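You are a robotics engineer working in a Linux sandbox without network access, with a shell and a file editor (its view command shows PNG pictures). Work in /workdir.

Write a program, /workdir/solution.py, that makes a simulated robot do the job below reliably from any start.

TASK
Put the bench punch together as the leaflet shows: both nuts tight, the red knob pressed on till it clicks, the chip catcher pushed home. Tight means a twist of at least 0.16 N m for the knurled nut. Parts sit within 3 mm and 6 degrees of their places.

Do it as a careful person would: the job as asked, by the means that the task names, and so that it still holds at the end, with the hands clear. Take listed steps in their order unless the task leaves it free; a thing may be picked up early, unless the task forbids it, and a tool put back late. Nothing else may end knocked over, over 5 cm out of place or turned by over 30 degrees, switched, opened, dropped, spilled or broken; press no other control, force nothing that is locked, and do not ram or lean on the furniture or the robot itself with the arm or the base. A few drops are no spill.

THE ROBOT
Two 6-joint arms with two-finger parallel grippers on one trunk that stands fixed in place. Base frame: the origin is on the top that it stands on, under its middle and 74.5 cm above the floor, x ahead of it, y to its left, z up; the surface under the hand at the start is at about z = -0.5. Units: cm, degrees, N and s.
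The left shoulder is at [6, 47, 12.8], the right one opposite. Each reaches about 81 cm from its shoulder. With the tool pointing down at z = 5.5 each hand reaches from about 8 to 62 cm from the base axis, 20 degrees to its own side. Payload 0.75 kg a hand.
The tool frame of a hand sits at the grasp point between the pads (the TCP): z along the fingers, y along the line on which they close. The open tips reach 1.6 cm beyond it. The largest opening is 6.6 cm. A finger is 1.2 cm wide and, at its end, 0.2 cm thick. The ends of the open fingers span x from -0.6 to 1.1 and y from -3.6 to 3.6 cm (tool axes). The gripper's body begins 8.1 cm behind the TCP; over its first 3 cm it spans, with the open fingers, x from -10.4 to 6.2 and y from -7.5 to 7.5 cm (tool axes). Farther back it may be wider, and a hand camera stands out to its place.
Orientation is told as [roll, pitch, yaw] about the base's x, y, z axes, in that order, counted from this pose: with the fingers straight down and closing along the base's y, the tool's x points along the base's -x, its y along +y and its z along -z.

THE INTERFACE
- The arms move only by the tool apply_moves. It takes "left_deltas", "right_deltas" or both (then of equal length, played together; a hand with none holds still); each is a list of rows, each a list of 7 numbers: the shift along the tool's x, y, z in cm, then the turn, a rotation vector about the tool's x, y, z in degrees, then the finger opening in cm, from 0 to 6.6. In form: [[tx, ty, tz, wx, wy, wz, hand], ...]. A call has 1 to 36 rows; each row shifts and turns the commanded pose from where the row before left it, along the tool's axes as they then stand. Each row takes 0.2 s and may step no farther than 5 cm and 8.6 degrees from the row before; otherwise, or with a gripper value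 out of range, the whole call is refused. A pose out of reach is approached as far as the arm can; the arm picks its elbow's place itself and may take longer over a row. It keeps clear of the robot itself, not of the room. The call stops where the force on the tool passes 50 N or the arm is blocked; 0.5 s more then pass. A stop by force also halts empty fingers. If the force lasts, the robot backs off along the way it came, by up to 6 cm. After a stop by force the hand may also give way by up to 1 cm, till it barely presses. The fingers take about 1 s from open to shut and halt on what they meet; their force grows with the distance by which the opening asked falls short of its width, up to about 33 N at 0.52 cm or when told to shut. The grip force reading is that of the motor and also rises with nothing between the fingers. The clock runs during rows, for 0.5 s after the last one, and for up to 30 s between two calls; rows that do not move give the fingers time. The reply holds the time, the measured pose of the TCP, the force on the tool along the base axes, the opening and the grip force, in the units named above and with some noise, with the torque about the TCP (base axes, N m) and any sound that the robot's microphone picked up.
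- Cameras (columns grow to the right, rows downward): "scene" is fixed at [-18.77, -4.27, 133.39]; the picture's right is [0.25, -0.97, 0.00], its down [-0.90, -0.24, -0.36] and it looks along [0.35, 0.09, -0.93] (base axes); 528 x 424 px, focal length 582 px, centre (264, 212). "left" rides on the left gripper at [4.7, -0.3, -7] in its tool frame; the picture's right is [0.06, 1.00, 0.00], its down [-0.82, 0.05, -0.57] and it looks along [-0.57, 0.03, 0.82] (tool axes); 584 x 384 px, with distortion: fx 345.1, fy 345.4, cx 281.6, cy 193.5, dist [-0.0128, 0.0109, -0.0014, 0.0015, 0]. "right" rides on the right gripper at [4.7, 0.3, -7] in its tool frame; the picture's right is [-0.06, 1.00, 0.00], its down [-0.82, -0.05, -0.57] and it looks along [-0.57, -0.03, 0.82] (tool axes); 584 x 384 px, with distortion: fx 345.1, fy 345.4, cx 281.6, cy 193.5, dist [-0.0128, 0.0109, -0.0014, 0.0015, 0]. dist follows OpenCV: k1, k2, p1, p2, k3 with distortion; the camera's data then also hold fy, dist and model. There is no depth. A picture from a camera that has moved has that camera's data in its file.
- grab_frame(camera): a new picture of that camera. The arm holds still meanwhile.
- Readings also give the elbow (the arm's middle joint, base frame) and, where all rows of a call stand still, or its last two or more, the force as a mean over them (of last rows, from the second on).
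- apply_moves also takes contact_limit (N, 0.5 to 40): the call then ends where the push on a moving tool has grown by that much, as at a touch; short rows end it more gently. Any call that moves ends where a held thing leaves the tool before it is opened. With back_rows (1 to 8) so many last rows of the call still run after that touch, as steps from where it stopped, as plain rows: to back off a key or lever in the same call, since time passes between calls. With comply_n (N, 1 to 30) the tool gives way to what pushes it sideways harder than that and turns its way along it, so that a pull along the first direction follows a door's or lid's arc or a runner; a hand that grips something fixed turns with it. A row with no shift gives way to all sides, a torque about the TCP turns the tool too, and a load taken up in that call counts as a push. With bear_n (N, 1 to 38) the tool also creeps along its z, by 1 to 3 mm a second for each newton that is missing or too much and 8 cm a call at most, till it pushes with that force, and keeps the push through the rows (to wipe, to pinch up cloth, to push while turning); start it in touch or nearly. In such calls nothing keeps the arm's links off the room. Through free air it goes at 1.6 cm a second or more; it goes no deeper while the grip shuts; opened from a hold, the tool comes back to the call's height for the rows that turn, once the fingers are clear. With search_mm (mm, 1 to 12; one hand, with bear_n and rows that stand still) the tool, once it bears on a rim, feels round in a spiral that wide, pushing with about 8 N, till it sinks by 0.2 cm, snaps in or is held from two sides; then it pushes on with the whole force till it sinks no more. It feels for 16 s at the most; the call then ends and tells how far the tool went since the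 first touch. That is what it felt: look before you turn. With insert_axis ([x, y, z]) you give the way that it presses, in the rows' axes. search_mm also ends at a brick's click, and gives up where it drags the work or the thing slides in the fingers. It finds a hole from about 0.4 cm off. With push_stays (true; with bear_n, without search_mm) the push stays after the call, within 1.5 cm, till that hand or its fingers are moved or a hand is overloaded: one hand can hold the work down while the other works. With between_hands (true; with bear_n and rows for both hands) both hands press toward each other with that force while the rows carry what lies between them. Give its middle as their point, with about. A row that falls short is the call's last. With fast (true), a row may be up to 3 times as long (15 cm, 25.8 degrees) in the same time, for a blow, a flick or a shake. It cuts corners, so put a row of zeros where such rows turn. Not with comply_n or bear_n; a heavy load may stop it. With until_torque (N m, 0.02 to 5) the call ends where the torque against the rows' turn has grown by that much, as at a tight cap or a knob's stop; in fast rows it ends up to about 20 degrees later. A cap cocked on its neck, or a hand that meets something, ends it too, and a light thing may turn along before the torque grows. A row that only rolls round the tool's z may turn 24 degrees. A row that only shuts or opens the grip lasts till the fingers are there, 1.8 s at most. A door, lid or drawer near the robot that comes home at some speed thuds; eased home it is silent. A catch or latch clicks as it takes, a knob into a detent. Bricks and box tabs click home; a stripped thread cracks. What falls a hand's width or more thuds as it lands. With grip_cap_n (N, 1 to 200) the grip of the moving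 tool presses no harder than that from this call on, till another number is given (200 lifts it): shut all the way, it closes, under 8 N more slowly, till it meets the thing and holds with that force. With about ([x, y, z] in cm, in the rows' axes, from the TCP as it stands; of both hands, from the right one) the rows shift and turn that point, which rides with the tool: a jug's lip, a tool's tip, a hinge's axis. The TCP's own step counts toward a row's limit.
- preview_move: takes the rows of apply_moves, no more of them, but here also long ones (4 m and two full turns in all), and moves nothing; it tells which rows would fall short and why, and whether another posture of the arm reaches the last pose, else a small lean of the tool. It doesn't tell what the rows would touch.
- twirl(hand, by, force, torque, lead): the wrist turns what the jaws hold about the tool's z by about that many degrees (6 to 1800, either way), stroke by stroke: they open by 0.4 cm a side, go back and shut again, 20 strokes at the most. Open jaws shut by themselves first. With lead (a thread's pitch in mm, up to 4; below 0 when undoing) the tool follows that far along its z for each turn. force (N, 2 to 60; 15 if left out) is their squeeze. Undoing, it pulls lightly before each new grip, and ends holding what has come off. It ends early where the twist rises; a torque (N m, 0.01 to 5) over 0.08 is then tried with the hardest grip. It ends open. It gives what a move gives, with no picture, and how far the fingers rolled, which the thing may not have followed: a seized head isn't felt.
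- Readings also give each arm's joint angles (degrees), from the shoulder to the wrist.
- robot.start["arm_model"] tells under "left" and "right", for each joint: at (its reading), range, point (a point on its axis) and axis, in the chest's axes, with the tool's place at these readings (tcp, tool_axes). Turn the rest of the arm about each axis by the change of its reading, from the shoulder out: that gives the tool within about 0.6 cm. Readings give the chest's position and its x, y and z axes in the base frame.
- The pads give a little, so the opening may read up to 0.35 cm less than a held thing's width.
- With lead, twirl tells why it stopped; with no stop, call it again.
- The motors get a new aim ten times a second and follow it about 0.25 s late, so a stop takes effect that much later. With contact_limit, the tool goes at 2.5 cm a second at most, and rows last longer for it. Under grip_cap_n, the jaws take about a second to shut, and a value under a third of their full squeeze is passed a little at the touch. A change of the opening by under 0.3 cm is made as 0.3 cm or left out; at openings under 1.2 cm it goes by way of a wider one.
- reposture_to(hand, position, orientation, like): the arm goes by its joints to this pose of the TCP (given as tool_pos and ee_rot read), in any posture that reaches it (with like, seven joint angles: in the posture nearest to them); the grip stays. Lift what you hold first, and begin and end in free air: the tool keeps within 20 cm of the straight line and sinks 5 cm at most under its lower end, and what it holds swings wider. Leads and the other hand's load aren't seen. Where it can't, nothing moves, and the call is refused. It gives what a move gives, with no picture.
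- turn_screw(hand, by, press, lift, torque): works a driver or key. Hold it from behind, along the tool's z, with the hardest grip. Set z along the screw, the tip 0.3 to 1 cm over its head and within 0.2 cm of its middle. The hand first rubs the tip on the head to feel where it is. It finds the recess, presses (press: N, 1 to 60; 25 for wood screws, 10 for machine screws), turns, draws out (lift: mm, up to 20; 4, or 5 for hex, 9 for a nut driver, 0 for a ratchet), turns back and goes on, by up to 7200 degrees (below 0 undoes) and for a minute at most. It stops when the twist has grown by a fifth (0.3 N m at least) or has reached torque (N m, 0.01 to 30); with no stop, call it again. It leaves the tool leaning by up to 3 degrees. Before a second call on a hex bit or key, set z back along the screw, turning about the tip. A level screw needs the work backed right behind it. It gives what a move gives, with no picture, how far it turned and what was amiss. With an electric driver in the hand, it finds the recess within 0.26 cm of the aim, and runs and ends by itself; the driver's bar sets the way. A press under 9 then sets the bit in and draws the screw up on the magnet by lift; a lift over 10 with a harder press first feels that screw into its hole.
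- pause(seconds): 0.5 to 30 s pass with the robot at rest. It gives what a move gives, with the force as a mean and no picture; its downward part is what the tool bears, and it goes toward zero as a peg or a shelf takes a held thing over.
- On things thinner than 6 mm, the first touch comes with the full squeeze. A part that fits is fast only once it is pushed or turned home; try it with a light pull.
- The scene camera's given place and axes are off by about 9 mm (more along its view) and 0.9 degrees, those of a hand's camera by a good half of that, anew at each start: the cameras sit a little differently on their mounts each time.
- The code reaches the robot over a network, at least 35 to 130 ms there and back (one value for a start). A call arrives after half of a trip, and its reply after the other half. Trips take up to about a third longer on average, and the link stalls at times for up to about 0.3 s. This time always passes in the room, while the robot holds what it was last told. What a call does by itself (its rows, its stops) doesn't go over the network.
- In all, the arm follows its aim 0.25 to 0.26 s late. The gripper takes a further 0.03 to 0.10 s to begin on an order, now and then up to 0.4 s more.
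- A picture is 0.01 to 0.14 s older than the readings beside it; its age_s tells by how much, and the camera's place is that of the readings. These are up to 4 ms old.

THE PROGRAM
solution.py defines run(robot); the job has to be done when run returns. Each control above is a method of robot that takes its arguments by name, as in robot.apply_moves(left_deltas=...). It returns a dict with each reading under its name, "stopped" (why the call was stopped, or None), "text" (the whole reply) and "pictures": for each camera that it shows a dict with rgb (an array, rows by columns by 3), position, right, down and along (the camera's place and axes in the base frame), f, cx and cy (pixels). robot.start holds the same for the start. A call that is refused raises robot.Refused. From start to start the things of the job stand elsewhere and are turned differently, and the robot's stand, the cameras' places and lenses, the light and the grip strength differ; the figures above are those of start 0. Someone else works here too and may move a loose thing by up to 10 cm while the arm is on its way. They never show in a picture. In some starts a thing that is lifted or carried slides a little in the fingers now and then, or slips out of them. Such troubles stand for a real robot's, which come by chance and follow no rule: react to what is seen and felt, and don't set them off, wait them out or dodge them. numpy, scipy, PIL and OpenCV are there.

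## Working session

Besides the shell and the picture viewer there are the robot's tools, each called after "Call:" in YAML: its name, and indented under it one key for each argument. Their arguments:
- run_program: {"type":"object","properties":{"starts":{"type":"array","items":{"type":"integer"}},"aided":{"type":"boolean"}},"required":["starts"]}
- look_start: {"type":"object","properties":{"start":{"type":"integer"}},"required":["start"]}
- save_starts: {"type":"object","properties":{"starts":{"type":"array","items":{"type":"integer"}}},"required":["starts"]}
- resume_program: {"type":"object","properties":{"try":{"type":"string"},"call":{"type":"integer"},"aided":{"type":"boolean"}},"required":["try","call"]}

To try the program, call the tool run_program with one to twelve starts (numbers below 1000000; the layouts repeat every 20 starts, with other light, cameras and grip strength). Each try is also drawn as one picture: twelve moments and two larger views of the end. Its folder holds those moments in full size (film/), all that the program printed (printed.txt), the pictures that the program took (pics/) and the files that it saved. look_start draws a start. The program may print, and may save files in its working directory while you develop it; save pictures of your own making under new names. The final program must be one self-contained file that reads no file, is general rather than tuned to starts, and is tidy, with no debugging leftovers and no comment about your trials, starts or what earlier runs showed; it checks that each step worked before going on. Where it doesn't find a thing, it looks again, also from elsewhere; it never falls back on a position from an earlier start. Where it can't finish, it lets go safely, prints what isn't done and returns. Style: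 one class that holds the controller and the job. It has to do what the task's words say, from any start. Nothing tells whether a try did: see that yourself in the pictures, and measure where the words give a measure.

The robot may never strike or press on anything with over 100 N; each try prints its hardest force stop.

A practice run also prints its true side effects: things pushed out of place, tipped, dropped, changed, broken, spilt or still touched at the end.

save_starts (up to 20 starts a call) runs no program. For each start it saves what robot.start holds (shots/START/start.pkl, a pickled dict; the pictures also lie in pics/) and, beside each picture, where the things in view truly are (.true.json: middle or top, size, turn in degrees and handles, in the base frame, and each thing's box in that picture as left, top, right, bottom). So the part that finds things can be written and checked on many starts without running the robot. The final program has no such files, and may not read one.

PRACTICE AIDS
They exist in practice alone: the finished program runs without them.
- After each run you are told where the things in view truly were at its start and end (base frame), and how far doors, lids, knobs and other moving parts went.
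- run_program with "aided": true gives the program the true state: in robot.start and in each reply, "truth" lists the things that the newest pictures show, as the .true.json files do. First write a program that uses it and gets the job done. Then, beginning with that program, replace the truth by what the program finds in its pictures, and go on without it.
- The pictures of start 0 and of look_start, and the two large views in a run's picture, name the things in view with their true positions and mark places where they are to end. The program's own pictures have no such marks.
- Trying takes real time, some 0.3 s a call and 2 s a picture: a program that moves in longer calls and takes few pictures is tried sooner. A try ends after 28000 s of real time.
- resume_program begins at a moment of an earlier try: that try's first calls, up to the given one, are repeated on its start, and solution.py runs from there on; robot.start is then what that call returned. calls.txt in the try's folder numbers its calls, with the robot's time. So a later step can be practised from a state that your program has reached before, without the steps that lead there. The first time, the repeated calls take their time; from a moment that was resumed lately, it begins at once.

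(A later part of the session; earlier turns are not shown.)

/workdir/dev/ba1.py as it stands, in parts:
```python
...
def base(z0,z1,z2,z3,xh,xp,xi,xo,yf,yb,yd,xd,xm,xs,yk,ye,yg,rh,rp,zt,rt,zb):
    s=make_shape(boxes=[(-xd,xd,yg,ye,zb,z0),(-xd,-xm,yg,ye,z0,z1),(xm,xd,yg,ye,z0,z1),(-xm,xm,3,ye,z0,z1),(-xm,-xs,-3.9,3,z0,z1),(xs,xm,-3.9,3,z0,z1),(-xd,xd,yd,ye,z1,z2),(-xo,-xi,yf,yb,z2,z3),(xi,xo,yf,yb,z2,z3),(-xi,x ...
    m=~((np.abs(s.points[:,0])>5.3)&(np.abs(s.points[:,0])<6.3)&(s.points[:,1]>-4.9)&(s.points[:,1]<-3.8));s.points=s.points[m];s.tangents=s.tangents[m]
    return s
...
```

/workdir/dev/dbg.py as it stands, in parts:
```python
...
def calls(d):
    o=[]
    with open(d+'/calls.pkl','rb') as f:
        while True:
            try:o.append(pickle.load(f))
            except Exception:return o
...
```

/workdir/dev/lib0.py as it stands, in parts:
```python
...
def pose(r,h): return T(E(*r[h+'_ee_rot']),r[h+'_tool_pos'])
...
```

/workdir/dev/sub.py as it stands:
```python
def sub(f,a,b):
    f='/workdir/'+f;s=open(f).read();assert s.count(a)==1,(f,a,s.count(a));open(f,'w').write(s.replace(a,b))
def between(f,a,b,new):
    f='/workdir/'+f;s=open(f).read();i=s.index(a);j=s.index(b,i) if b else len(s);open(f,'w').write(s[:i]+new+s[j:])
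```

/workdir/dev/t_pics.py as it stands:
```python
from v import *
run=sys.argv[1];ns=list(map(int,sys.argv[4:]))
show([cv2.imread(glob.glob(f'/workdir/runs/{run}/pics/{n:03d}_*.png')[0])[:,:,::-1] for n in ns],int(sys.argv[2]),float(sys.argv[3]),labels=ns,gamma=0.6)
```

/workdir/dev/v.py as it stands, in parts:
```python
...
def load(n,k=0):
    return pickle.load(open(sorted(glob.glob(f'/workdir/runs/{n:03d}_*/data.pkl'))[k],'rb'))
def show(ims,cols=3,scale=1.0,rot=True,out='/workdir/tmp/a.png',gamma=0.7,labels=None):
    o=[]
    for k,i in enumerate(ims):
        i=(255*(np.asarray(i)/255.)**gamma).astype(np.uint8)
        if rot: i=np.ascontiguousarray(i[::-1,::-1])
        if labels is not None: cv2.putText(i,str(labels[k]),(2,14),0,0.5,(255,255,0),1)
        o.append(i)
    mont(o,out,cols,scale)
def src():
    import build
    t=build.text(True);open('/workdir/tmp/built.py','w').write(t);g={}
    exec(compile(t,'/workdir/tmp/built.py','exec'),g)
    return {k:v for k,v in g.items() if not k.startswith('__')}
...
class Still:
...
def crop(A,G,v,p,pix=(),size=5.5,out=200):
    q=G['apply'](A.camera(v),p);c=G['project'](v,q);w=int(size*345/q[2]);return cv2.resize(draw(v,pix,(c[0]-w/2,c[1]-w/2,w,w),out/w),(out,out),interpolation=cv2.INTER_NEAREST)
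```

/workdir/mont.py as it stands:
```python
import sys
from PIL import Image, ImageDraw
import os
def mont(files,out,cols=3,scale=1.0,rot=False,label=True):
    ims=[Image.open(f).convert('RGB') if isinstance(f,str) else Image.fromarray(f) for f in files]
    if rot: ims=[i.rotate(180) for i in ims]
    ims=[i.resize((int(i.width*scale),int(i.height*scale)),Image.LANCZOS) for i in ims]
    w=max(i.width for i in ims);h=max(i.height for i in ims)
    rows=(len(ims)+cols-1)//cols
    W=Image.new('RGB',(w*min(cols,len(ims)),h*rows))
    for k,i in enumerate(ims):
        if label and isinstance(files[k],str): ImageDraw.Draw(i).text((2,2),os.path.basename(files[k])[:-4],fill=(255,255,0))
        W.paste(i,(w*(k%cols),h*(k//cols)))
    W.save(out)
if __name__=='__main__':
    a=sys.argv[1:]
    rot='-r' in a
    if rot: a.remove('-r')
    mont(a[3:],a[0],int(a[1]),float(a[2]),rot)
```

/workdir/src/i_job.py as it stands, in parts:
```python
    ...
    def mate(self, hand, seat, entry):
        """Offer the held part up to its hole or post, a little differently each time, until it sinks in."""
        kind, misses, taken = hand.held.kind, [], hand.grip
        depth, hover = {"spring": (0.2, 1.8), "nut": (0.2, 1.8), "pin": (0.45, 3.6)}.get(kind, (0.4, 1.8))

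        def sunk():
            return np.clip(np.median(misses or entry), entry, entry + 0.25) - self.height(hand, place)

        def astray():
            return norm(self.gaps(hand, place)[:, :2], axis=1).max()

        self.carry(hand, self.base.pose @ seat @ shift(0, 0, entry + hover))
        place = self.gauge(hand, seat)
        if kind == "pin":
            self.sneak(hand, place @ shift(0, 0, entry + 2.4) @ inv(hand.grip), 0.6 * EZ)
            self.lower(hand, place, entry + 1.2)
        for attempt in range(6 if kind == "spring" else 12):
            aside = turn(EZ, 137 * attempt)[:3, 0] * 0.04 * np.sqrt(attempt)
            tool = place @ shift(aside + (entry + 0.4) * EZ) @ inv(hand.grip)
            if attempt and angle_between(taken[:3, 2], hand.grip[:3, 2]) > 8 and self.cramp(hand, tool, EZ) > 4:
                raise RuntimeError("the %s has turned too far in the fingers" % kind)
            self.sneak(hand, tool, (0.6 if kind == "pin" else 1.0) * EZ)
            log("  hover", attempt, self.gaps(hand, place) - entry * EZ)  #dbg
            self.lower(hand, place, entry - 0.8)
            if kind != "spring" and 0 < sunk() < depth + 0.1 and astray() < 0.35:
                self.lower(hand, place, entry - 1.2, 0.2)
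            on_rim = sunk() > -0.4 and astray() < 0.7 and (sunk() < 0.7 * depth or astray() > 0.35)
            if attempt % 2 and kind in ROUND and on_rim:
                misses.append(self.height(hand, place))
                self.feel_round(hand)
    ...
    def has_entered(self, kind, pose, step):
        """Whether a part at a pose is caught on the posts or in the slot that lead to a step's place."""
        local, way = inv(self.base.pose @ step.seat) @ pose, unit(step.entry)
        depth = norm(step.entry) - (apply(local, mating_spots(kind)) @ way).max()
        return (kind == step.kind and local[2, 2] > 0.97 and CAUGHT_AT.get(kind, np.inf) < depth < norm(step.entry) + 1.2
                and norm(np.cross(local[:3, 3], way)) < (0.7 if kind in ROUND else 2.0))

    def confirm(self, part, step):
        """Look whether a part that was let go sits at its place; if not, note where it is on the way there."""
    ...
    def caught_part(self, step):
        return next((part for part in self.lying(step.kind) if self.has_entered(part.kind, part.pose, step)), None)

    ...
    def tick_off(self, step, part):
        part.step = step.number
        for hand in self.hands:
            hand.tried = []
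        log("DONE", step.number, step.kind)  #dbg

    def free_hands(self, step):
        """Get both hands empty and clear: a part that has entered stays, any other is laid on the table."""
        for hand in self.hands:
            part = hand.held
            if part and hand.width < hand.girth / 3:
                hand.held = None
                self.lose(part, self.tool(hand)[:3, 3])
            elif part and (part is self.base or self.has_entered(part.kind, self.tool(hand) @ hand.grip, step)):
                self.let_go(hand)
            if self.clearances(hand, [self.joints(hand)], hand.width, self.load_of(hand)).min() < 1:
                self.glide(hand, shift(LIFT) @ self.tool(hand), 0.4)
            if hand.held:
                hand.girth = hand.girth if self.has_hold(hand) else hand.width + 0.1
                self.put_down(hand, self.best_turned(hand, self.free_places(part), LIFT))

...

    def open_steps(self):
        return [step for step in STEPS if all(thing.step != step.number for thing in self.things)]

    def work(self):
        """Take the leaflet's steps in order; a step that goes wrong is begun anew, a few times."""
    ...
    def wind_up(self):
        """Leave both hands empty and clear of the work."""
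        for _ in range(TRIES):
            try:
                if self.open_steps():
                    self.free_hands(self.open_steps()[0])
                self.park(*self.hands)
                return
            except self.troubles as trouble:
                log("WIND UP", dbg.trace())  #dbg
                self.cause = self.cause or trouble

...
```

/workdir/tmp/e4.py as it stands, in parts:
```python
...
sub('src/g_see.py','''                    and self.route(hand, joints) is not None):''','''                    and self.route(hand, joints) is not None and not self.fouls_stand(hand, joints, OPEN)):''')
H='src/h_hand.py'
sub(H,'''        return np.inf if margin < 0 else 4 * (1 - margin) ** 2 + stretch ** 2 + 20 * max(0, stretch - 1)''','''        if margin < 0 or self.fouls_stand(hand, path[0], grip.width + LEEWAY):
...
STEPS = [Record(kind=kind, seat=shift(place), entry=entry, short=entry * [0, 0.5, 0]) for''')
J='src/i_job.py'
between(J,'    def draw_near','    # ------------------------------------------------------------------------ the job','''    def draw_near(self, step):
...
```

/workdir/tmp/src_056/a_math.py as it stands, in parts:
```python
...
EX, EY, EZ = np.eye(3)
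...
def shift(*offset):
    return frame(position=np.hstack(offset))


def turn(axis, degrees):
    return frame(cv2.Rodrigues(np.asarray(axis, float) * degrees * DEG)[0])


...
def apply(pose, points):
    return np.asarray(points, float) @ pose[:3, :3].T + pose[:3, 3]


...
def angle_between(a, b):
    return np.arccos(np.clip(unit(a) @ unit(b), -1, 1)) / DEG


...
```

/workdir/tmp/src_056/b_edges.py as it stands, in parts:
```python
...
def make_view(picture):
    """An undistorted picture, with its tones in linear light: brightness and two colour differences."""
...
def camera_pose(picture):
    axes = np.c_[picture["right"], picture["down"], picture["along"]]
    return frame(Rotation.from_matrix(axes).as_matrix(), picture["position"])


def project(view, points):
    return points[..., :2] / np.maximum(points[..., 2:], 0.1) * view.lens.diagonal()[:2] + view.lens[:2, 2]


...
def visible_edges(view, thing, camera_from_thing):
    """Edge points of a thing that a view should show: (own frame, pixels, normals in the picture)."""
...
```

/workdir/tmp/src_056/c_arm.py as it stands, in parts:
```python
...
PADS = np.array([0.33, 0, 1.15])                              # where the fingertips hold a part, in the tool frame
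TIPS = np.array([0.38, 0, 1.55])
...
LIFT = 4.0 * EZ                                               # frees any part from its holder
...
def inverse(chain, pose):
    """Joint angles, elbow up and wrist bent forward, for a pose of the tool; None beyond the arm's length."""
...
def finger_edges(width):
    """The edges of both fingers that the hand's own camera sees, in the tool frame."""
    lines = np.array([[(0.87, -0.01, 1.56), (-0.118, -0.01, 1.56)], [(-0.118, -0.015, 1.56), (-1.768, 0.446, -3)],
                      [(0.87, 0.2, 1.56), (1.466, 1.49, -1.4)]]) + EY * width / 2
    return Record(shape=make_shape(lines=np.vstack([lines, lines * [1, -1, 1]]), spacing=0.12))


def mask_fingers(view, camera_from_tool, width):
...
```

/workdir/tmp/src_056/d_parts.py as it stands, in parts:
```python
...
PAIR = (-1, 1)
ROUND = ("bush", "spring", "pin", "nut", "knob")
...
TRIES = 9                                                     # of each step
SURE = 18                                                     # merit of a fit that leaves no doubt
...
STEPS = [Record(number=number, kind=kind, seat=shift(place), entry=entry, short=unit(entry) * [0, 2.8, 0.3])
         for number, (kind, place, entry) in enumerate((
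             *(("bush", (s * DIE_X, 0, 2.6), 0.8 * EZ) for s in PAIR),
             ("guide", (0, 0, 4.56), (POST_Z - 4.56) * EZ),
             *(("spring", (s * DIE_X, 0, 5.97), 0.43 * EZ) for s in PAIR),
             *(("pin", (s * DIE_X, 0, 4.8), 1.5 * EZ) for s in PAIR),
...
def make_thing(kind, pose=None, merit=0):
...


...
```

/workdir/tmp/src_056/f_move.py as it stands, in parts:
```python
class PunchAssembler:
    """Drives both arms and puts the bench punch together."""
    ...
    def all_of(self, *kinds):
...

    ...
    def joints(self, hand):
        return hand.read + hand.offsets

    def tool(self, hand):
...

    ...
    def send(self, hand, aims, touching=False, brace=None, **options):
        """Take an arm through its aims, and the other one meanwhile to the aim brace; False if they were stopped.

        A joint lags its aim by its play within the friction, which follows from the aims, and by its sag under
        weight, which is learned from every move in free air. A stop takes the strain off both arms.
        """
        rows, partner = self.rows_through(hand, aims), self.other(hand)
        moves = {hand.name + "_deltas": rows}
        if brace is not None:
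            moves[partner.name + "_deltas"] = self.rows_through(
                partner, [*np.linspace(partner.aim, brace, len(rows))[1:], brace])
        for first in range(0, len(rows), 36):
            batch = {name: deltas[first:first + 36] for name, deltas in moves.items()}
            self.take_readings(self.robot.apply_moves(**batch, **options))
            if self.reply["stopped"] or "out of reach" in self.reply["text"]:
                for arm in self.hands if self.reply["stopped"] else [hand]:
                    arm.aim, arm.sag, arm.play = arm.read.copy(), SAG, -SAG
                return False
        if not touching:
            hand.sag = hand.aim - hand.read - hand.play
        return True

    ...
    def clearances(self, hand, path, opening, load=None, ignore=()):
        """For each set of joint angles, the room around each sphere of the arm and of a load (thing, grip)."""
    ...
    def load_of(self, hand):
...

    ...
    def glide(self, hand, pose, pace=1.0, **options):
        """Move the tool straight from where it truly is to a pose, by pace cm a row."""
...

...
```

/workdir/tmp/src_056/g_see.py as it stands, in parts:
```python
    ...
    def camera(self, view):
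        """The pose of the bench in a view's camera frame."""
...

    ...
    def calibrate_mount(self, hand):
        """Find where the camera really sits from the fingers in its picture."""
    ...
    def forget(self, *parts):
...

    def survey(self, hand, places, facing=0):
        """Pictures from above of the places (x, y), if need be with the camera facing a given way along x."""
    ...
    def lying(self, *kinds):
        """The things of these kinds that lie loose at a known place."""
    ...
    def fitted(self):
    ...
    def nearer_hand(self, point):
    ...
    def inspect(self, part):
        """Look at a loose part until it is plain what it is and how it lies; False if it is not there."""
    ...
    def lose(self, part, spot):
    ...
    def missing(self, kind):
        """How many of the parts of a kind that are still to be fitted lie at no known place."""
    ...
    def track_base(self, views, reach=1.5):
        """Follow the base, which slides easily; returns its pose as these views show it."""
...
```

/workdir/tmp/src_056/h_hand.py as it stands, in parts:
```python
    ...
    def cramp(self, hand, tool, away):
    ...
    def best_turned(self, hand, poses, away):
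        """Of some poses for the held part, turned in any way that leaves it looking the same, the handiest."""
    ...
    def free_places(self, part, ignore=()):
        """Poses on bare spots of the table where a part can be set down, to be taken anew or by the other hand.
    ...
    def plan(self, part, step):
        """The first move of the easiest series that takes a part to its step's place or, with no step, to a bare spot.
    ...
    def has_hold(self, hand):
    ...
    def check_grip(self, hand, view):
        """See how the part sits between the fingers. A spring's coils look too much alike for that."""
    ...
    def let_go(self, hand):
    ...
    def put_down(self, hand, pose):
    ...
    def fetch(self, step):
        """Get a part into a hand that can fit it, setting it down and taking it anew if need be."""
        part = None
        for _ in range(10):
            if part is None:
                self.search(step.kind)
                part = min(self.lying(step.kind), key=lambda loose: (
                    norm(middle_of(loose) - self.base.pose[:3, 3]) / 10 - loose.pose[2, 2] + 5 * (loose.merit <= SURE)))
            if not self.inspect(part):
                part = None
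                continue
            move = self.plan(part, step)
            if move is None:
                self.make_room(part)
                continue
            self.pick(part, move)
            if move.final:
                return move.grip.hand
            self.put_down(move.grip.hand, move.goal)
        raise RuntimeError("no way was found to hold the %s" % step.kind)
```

```bash
cd /workdir/dev && cat > t_fin.py <<'E'
"""helpers for runs of the final build (no log)"""
from v import *
import json,dbg
G=src();globals().update(G);dbg._S['echo']=True
def begin(k):
    A=PunchAssembler(Still(pickle.load(open(f'/workdir/shots/{k}/start.pkl','rb'))))
    for h in A.hands: A.calibrate_mount(h)
    return A
def pic(A,run,n,width):
    f=glob.glob(f'/workdir/runs/{run}/pics/{n:03d}_*.png')[0];p=json.load(open(f[:-3]+'json'));p['rgb']=cv2.imread(f)[:,:,::-1]
    h=A.hands['right' in f];v=make_view(p);v.hand=h;v.read=inverse(h.chain,camera_pose(p)@h.told_mount);v.load=None;mask_fingers(v,h.finger_mount,width);return v
E
cat > t_169.py <<'E'
from t_fin import *
A=begin(169);h=A.hands[1];h.held=make_thing('bush');h.girth=2.18;h.width=2.05;print(inv(h.mount)[:3,3])
h.grip=shift(PADS)@turn(EY,180)@inv(shift(0,0,1.32));ims=[];ns=[201,204,211,223,231,240,249,262,270,281,288,298,306,316]
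for n in ns:
    v=pic(A,'056_start169',n,2.05);tool=inv(A.camera(v))@h.mount;old=h.grip;A.check_grip(h,v)
    print(n,'tips in part',apply(inv(h.grip),TIPS),'pitch',angle_between(h.grip[:3,2],-EZ),'tips',apply(tool,TIPS),'tool tilt',angle_between(tool[:3,2],-EZ))
    px=[visible_edges(v,h.held,h.mount@g)[1] for g in (h.grip,)]+[project(v,apply(h.mount,finger_edges(2.05).shape.points))]
    v.rgb=255*(v.rgb/255)**.6
    ims.append(crop(A,G,v,apply(tool,PADS),px,4.2,330))
show(ims[:8],4,1,labels=ns,gamma=1)
E
python3 t_169.py
```

```text
[ 4.369  0.621 -6.158]
   0     0    1   in hand bush 0.96 66.39 True [-0.19 -0.01 -0.09 -0.04 0.16 -0.00]
201 tips in part [-0.24   0.005  0.828] pitch 0.16989904689213836 tips [ 34.395 -18.781   5.15 ] tool tilt 2.8769566817888754
   0     0    1   in hand bush 0.98 67.72 True [0.00 0.00 -0.01 0.01 0.01 -0.00]
204 tips in part [-0.235  0.     0.822] pitch 0.17307048668564776 tips [35.583 -3.53   4.986] tool tilt 2.933990160889932
   0     0    1   in hand bush 0.95 65.82 True [0.04 -0.00 -0.19 -0.50 1.55 0.00]
211 tips in part [-0.181 -0.004  0.634] pitch 1.8051784667329072 tips [35.901 -2.787  3.343] tool tilt 4.868036965957925
   0     0    1   in hand bush 0.96 64.28 True [-0.04 0.00 -0.27 0.57 -0.93 -0.01]
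223 tips in part [-0.227 -0.002  0.366] pitch 0.7988890480125725 tips [35.501 -3.231  2.821] tool tilt 4.816447067758143
   0     0    1   in hand bush 0.96 64.34 True [0.03 -0.00 -0.05 0.05 0.45 0.00]
231 tips in part [-0.189  0.001  0.317] pitch 1.2506775761485203 tips [35.587 -3.2    2.759] tool tilt 3.2073588247516076
   0     0    1   in hand bush 0.92 61.67 True [-0.00 -0.00 -0.00 0.12 0.18 -0.00]
240 tips in part [-0.188  0.004  0.314] pitch 1.442275507026738 tips [35.484 -3.21   2.779] tool tilt 4.2410426704738775
   0     0    1   in hand bush 0.95 63.57 True [-0.00 0.00 0.00 -0.01 -0.01 -0.00]
249 tips in part [-0.193  0.003  0.315] pitch 1.4330029021513144 tips [35.525 -3.184  2.791] tool tilt 5.302353276552643
   0     0    2   in hand bush 0.95 64.45 True [-0.04 -0.00 -0.23 -0.29 0.16 0.00]
262 tips in part [-0.228  0.003  0.08 ] pitch 1.5828469541436543 tips [35.591 -3.247  2.825] tool tilt 6.15643018103953
   0     0    2   in hand bush 0.97 65.24 True [0.02 0.00 -0.04 -0.32 0.40 0.00]
270 tips in part [-0.199 -0.001  0.038] pitch 2.0242884790754747 tips [35.503 -3.211  2.784] tool tilt 5.427410925348879
   0     0    2   in hand bush 0.96 64.50 True [0.01 0.00 -0.01 -0.27 0.13 0.00]
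281 tips in part [-0.193 -0.006  0.033] pitch 2.219129089959919 tips [35.542 -2.692  2.816] tool tilt 6.264162587803212
   0     0    2   in hand bush 0.97 66.08 True [-0.00 0.00 -0.00 0.12 -0.16 -0.00]
288 tips in part [-0.197 -0.006  0.03 ] pitch 2.034319600451536 tips [35.416 -3.226  2.821] tool tilt 5.048166044673186
   0     0    2   in hand bush 0.96 65.24 True [-0.00 0.00 0.01 -0.19 0.04 0.00]
298 tips in part [-0.201 -0.009  0.039] pitch 2.131517542591764 tips [35.888 -2.831  2.825] tool tilt 4.869431969464154
   0     0    2   in hand bush 0.94 62.98 True [0.01 -0.00 -0.01 0.21 0.16 -0.00]
306 tips in part [-0.193 -0.004  0.029] pitch 2.215500574228239 tips [35.496 -3.009  2.806] tool tilt 5.445407307923161
   0     0    2   in hand bush 0.94 64.90 True [-0.01 0.00 0.01 -0.16 0.03 0.00]
316 tips in part [-0.199 -0.008  0.034] pitch 2.2840886591237513 tips [35.843 -3.08   2.81 ] tool tilt 4.80473575419855
```

View /workdir/tmp/a.png

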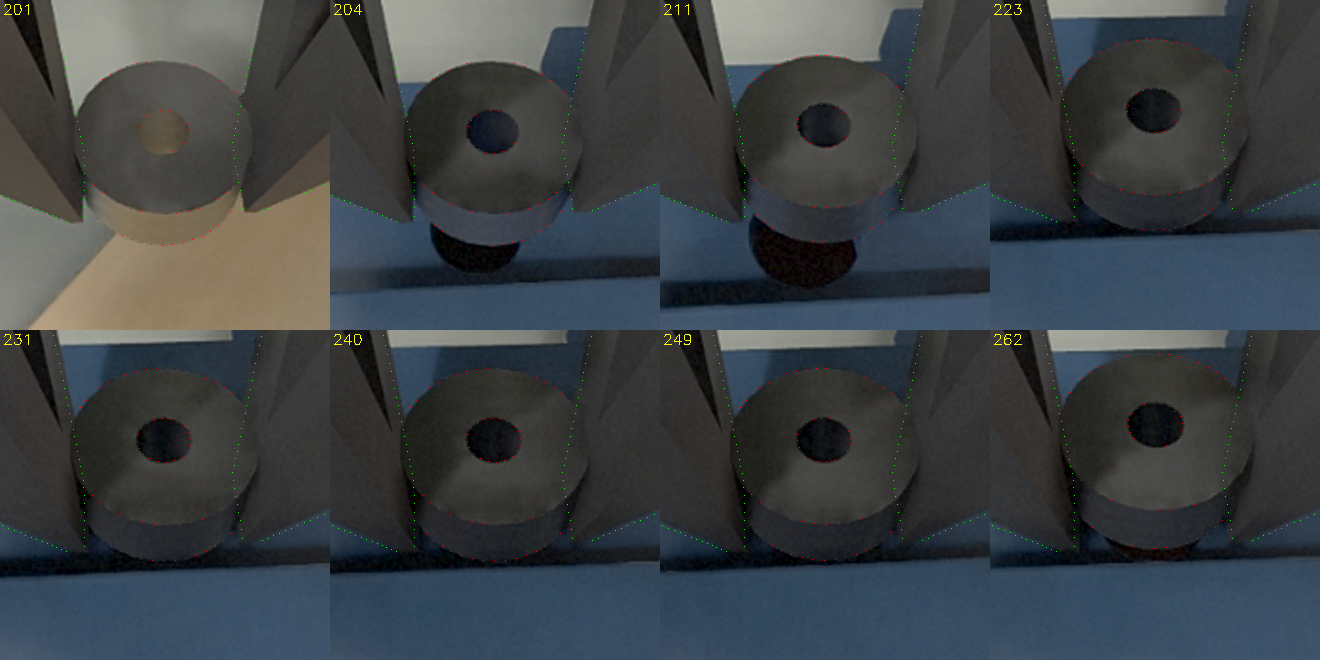

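```bash
cd /workdir/dev && python3 - <<'E'
import glob,json,os,numpy as np
fs=sorted(glob.glob('/workdir/runs/056_start160/pics/*.json'),key=lambda f:int(os.path.basename(f).split('_')[0]));fs=[f for f in fs if '/000_' not in f]
g=[l.split() for l in open('/workdir/runs/056_start160/calls.txt') if 'grab_frame' in l];print(len(fs),len(g))
o=[]
for f,l in zip(fs,g):
    p=json.load(open(f))
    if 1050<float(l[1])<1900: o.append('%s c%s t%.0f %s'%(os.path.basename(f)[:-5].replace('_right','r').replace('_left','l'),l[0],float(l[1]),np.round(p['position']).astype(int).tolist()))
print('; '.join(o))
E
```

```text
226 226
540l c490 t1080 [46, 6, 20]; 556l c506 t1113 [46, 6, 20]; 570l c519 t1141 [46, 6, 20]; 582l c531 t1168 [46, 6, 20]; 604l c552 t1197 [40, 2, 19]; 616l c564 t1217 [25, -3, 27]; 618l c566 t1221 [37, -1, 23]; 620l c568 t1227 [45, 16, 23]; 622l c570 t1233 [33, 10, 24]; 625l c573 t1246 [38, 11, 22]; 634l c581 t1259 [38, 10, 22]; 640l c587 t1275 [14, 27, 12]; 646l c593 t1286 [29, 19, 27]; 648l c595 t1288 [29, 19, 26]; 651r c598 t1300 [29, -20, 12]; 653r c600 t1305 [41, -13, 13]; 655r c602 t1311 [23, -7, 12]; 659l c605 t1329 [32, 0, 5]; 667l c613 t1342 [32, -2, 8]; 669l c615 t1348 [38, 12, 23]; 675l c621 t1359 [38, 13, 21]; 686l c631 t1390 [37, 12, 21]; 694l c639 t1404 [38, 13, 21]; 704l c649 t1432 [37, 12, 21]; 711l c656 t1444 [38, 13, 21]; 721l c665 t1470 [38, 14, 21]; 728l c672 t1483 [38, 13, 21]; 737l c681 t1511 [37, 13, 21]; 744l c688 t1524 [38, 13, 21]; 754l c697 t1553 [37, 13, 21]; 761l c704 t1566 [38, 13, 21]; 770l c713 t1594 [37, 12, 21]; 774l c717 t1604 [14, 19, 11]; 780l c723 t1616 [28, 18, 26]; 782l c725 t1620 [20, 22, 13]; 784l c727 t1625 [8, 21, 13]; 788l c730 t1638 [14, 19, 11]; 795l c737 t1649 [14, 19, 13]; 797l c739 t1655 [37, 11, 22]; 803l c745 t1666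 [36, 11, 21]; 812l c754 t1696 [36, 11, 21]; 819l c761 t1709 [36, 11, 21]; 829l c770 t1737 [35, 11, 21]; 837l c778 t1751 [36, 11, 21]; 847l c788 t1784 [35, 11, 21]; 855l c796 t1798 [36, 11, 21]; 865l c806 t1824 [35, 11, 21]; 874l c814 t1838 [36, 11, 21]; 883l c823 t1867 [35, 11, 21]; 890l c830 t1879 [36, 12, 21]
```

View /workdir/runs/056_start160/film.png

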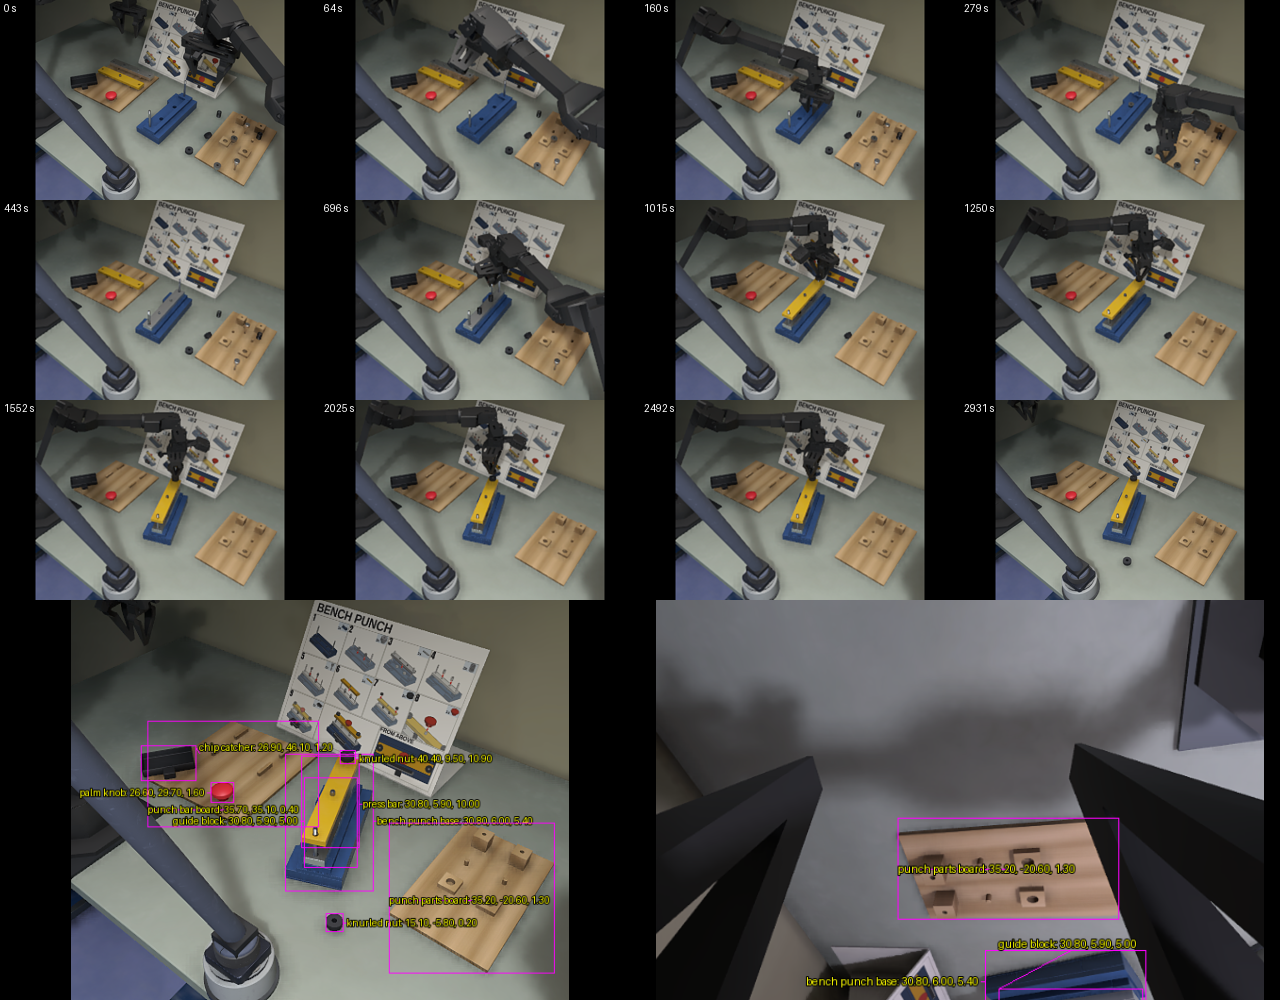

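```bash
cd /workdir/dev && python3 t_pics.py 056_start160 4 0.66 570 582 604 616 618 620 622 625 634 640 646 648; sed -n 531,596p ../runs/056_start160/calls.txt | sed 's/apply_moves//' | tr '\n' ';'
```

```text
531 1168.1 s grab_frame;532 1170.2 s ;533 1173.8 s ;534 1175.2 s ;535 1177.1 s ;536 1178.9 s ;537 1180.7 s ;538 1182.0 s ;539 1183.8 s ;540 1186.7 s ;541 1188.5 s ;542 1189.4 s ;543 1190.2 s ;544 1190.9 s ;545 1191.7 s ;546 1192.5 s ;547 1193.2 s ;548 1194.0 s ;549 1194.8 s ;550 1195.5 s ;551 1197.3 s ;552 1197.4 s grab_frame;553 1199.0 s ;554 1201.0 s ;555 1202.2 s ;556 1203.6 s ;557 1205.3 s ;558 1207.2 s ;559 1209.0 s ;560 1210.3 s ;561 1212.5 s ;562 1214.5 s ;563 1217.3 s ;564 1217.4 s grab_frame;565 1221.4 s ;566 1221.4 s grab_frame;567 1227.1 s ;568 1227.1 s grab_frame;569 1232.7 s ;570 1232.8 s grab_frame;571 1238.0 s ;572 1246.5 s ;573 1246.5 s grab_frame;574 1247.9 s ;575 1249.7 s ;576 1251.4 s ;577 1253.2 s ;578 1255.0 s ;579 1256.1 s ;580 1258.9 s ;581 1259.0 s grab_frame;582 1260.8 s ;583 1263.6 s ;584 1265.4 s ;585 1268.7 s ;586 1275.0 s ;587 1275.1 s grab_frame;588 1277.8 s ;589 1279.3 s ;590 1280.5 s ;591 1282.7 s ;592 1285.5 s ;593 1285.5 s grab_frame;594 1288.4 s ;595 1288.4 s grab_frame;596 1294.7 s ;
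```

View /workdir/tmp/a.png

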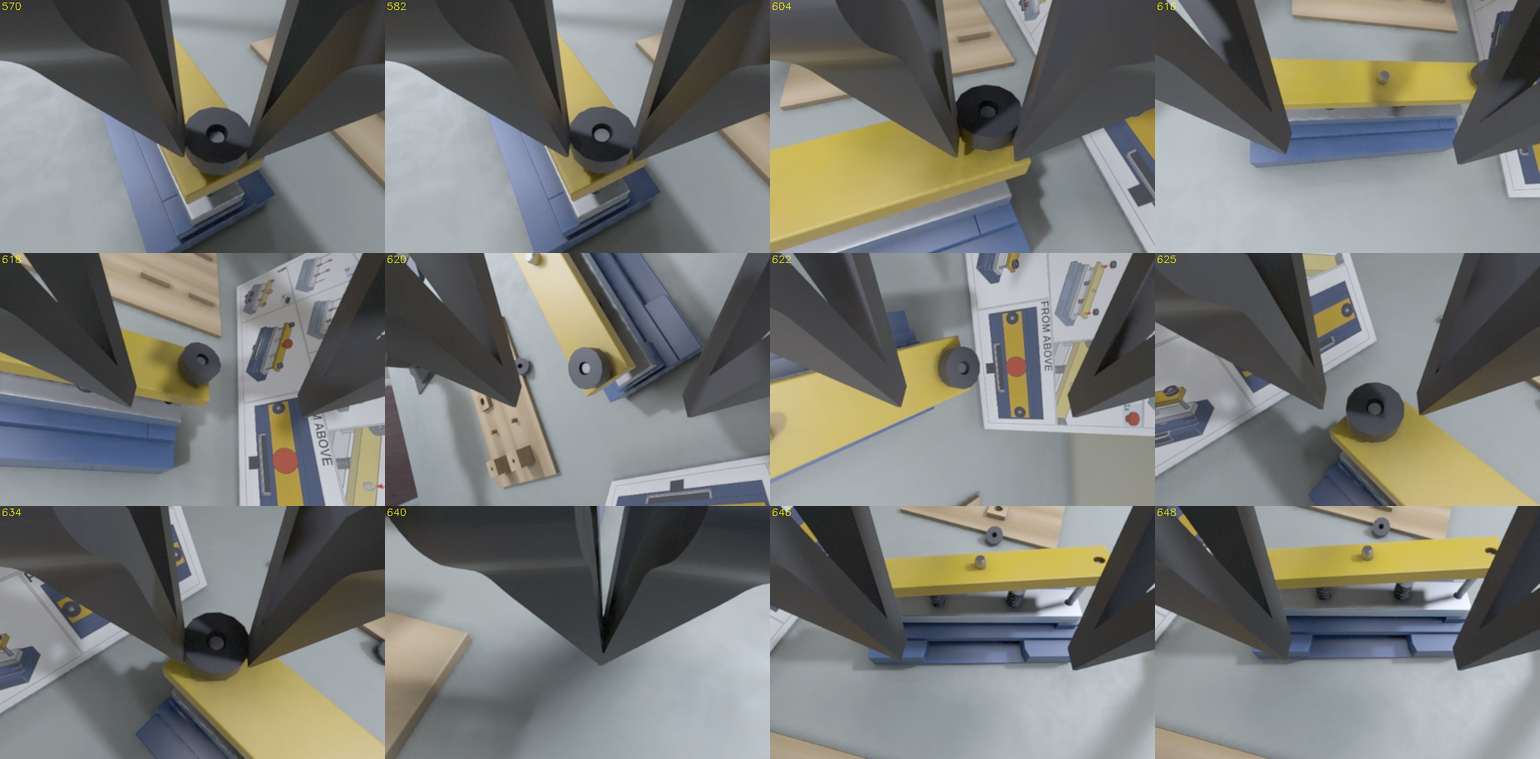

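```bash
cd /workdir/dev && cat > t_bsh.py <<'E'
import glob,re,numpy as np
num=lambda s:np.array(re.findall(r'-?\d+\.?\d*',s),float);R=[]
for f in sorted(glob.glob('/workdir/runs/0[345][0-9]_*/log.txt')):
    if int(f.split('/')[3][:3])<37: continue
    L=open(f).read().split('\n');kind=None
    for i,l in enumerate(L):
        w=l[16:].split()
        if w[:2]==['in','hand']: kind=w[2]
        if w[:1]==['seen'] and kind=='bush' and 'TRUE' in l:
            g=num(l[l.index('['):l.index(']')]);T=[num(x) for x in re.findall(r'\[([^\]]*)\]t',l)]
            nxt=next((x[16:].split()[0] for x in L[i+1:] if x[16:].split() and x[16:].split()[0] in('hover','slide','confirm','TROUBLE')),'')
            R.append((g[2],np.hypot(*g[:2]),max([t[2] for t in T],default=0),nxt,f.split('/')[3]))
R.sort();print(len(R))
for r in R:
    if -0.55<r[0]<-0.1: print('%.2f lat %.2f true z %.1f %s %s'%r)
print(np.histogram([r[0] for r in R],np.arange(-1.1,.5,.1)))
E
python3 t_bsh.py
```

```text
152
-0.54 lat 0.18 true z 3.7 confirm 052_start127
-0.53 lat 0.05 true z 3.8 confirm 045_start82
-0.53 lat 0.09 true z 3.7 confirm 052_start120
-0.53 lat 0.11 true z 3.8 confirm 055_start150
-0.52 lat 0.12 true z 3.7 confirm 040_start61
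-0.49 lat 0.07 true z 3.7 confirm 040_start78
-0.43 lat 0.05 true z 3.8 slide 045_start81
-0.41 lat 0.11 true z 3.8 slide 052_start138
-0.40 lat 0.11 true z 3.8 hover 052_start138
-0.39 lat 0.06 true z 3.8 hover 045_start81
-0.38 lat 0.07 true z 3.9 slide 045_start82
-0.38 lat 0.13 true z 3.8 hover 052_start138
-0.38 lat 0.14 true z 3.8 hover 052_start138
-0.36 lat 0.13 true z 3.9 hover 052_start121
(array([ 0,  0, 17, 37, 33, 20,  4,  5,  0,  0, 20, 13,  0,  3,  0]), array([-1.1000000e+00, -1.0000000e+00, -9.0000000e-01, -8.0000000e-01,
       -7.0000000e-01, -6.0000000e-01, -5.0000000e-01, -4.0000000e-01,
       -3.0000000e-01, -2.0000000e-01, -1.0000000e-01,  8.8817842e-16,
        1.0000000e-01,  2.0000000e-01,  3.0000000e-01,  4.0000000e-01]))
```

```bash
cd /workdir/dev && python3 - <<'E'
from sub import sub,between
sub('src/i_job.py','''        depth, hover = {"spring": (0.2, 1.8), "nut": (0.2, 1.8), "pin": (0.45, 3.6)}.get(kind, (0.4, 1.8))
''','''        depth, hover = {"bush": 0.25, "spring": 0.2, "pin": 0.45, "nut": 0.2}.get(kind, 0.4), 3.6 if kind == "pin" else 1.8
''')
sub('src/i_job.py','''            if attempt and angle_between(taken[:3, 2], hand.grip[:3, 2]) > 8 and self.cramp(hand, tool, EZ) > 4:
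                raise RuntimeError("the %s has turned too far in the fingers" % kind)
''','''            turned, risen = angle_between(taken[:3, 2], hand.grip[:3, 2]), apply(inv(taken) - inv(hand.grip), PADS)[2]
            if attempt and (risen > 0.55 or (turned > 8 and self.cramp(hand, tool, EZ) > 4)):
                raise RuntimeError("the %s has shifted too far in the fingers" % kind)
''')
between('src/i_job.py','    def free_hands(self, step):','    def open_steps(self):','''    def still_holds(self, hand):
        """Whether a hand holds anything; a part that has left the fingers counts as lost."""
        if hand.held and hand.width < hand.girth / 3:
            self.lose(hand.held, self.tool(hand)[:3, 3])
            hand.held, hand.bound_for = None, []
        return hand.held is not None

    def free_hands(self, step):
        """Get both hands empty and clear: a part that has entered stays, any other is laid on the table.

        The fingertips may touch the table then, so room for them is asked only a little above it.
        """
        for hand in self.hands:
            part = hand.held
            if part is self.base or (self.still_holds(hand) and self.has_entered(part.kind, self.tool(hand) @ hand.grip, step)):
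                self.let_go(hand)
            if self.clearances(hand, [self.joints(hand)], hand.width, self.load_of(hand)).min() < 1:
                self.glide(hand, shift(LIFT) @ self.tool(hand), 0.4)
            if self.still_holds(hand):
                hand.girth = hand.girth if self.has_hold(hand) else hand.width + 0.1
                places = [shift(EZ) @ place for place in self.free_places(part)]
                self.put_down(hand, shift(-EZ) @ self.best_turned(hand, places, LIFT))

    def take_stock(self, step):
        """After a mishap, make sure of the base, of the step's parts, which may be in place already, and of bare springs."""
        part = self.caught_part(step)
        self.track_base(self.survey(self.nearer_hand(self.base.pose[:3, 3]), [self.base.pose[:2, 3]]), 12)
        for loose in self.lying(step.kind):
            if not (part or self.caught_part(step)):
                self.inspect(loose)
        place, part = self.base.pose @ step.seat, part or self.caught_part(step)
        spot = self.last_seen.get(step.kind, place[:3, 3] * (self.missing(step.kind) > 0))
        if not part and norm((spot - place[:3, 3])[:2]) < 3 + norm(step.entry[:2]):
            part = make_thing(step.kind, merit=2 * SURE) if step.kind in ROUND else self.all_of(step.kind)[0]
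            self.forget(part)
            self.things.append(part)
            part.pose = place @ shift(step.entry)
        if part and self.confirm(part, step) and step.kind not in ("nut", "knob"):
            self.tick_off(step, part)
        for spring in self.fitted():
            if spring.kind == "spring" and spring.step + len(PAIR) in [due.number for due in self.open_steps()]:
                self.confirm(spring, STEPS[spring.step])

''')
sub('src/i_job.py','''        """Leave both hands empty and clear of the work."""
        for _ in range(TRIES):
            try:
                if self.open_steps():
''','''        """Leave both hands empty and clear of the work; a part that can't be carried off is lowered where it is."""
        for attempt in range(TRIES):
            try:
                for hand in self.hands:
                    if hand.held and attempt > 2:
                        drop = apply(self.tool(hand), TIPS)[2] - self.table
                        self.glide(hand, shift(0, 0, -drop) @ self.tool(hand), 0.3, touching=True, contact_limit=8)
                        self.let_go(hand)
                if self.open_steps():
''')
sub('src/h_hand.py','''            move = self.plan(part, step)
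            if move is None:
''','''            if self.has_entered(part.kind, part.pose, step):
                raise RuntimeError("the %s is not loose, but on its way in" % part.kind)
            move = self.plan(part, step)
            if move is None:
''')
E
cd .. && awk '$4=="stroke"||$4=="DONE"{print $1,$2,$4,$5,$6,$7}' runs/055_start157/log.txt | tr '\n' ';'; awk 'length>125' src/*.py | grep -v dbg
```

```text
92 193 DONE 0 bush ;135 281 DONE 1 bush ;172 363 DONE 2 guide ;212 460 DONE 3 spring ;249 545 DONE 4 spring ;283 615 DONE 5 pin ;317 683 DONE 6 pin ;362 784 DONE 7 bar ;390 855 stroke [0.13 -0.00 0.91];402 885 stroke [0.11 -0.03 0.82];414 914 stroke [0.10 -0.01 0.71];422 935 stroke [0.11 -0.01 0.58];430 955 stroke [0.09 -0.02 0.48];438 978 stroke [0.10 -0.01 0.37];451 1009 stroke [0.09 -0.02 0.26];473 1038 stroke [0.08 -0.03 0.20];495 1063 stroke [0.08 -0.02 0.24];514 1086 stroke [0.07 -0.04 0.21];520 1094 DONE 8 nut ;561 1172 stroke [0.08 -0.05 0.70];573 1200 stroke [0.10 -0.02 0.59];585 1225 stroke [0.08 -0.04 0.47];597 1253 stroke [0.09 -0.04 0.38];605 1275 stroke [0.08 -0.03 0.25];613 1294 stroke [0.07 -0.02 0.13];626 1326 stroke [0.09 -0.04 0.04];648 1355 stroke [0.10 -0.03 0.02];663 1375 stroke [0.09 -0.02 0.00];669 1385 DONE 9 nut ;709 1477 DONE 10 knob ;785 1641 DONE 11 catcher ;            if part is self.base or (self.still_holds(hand) and self.has_entered(part.kind, self.tool(hand) @ hand.grip, step)):
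```

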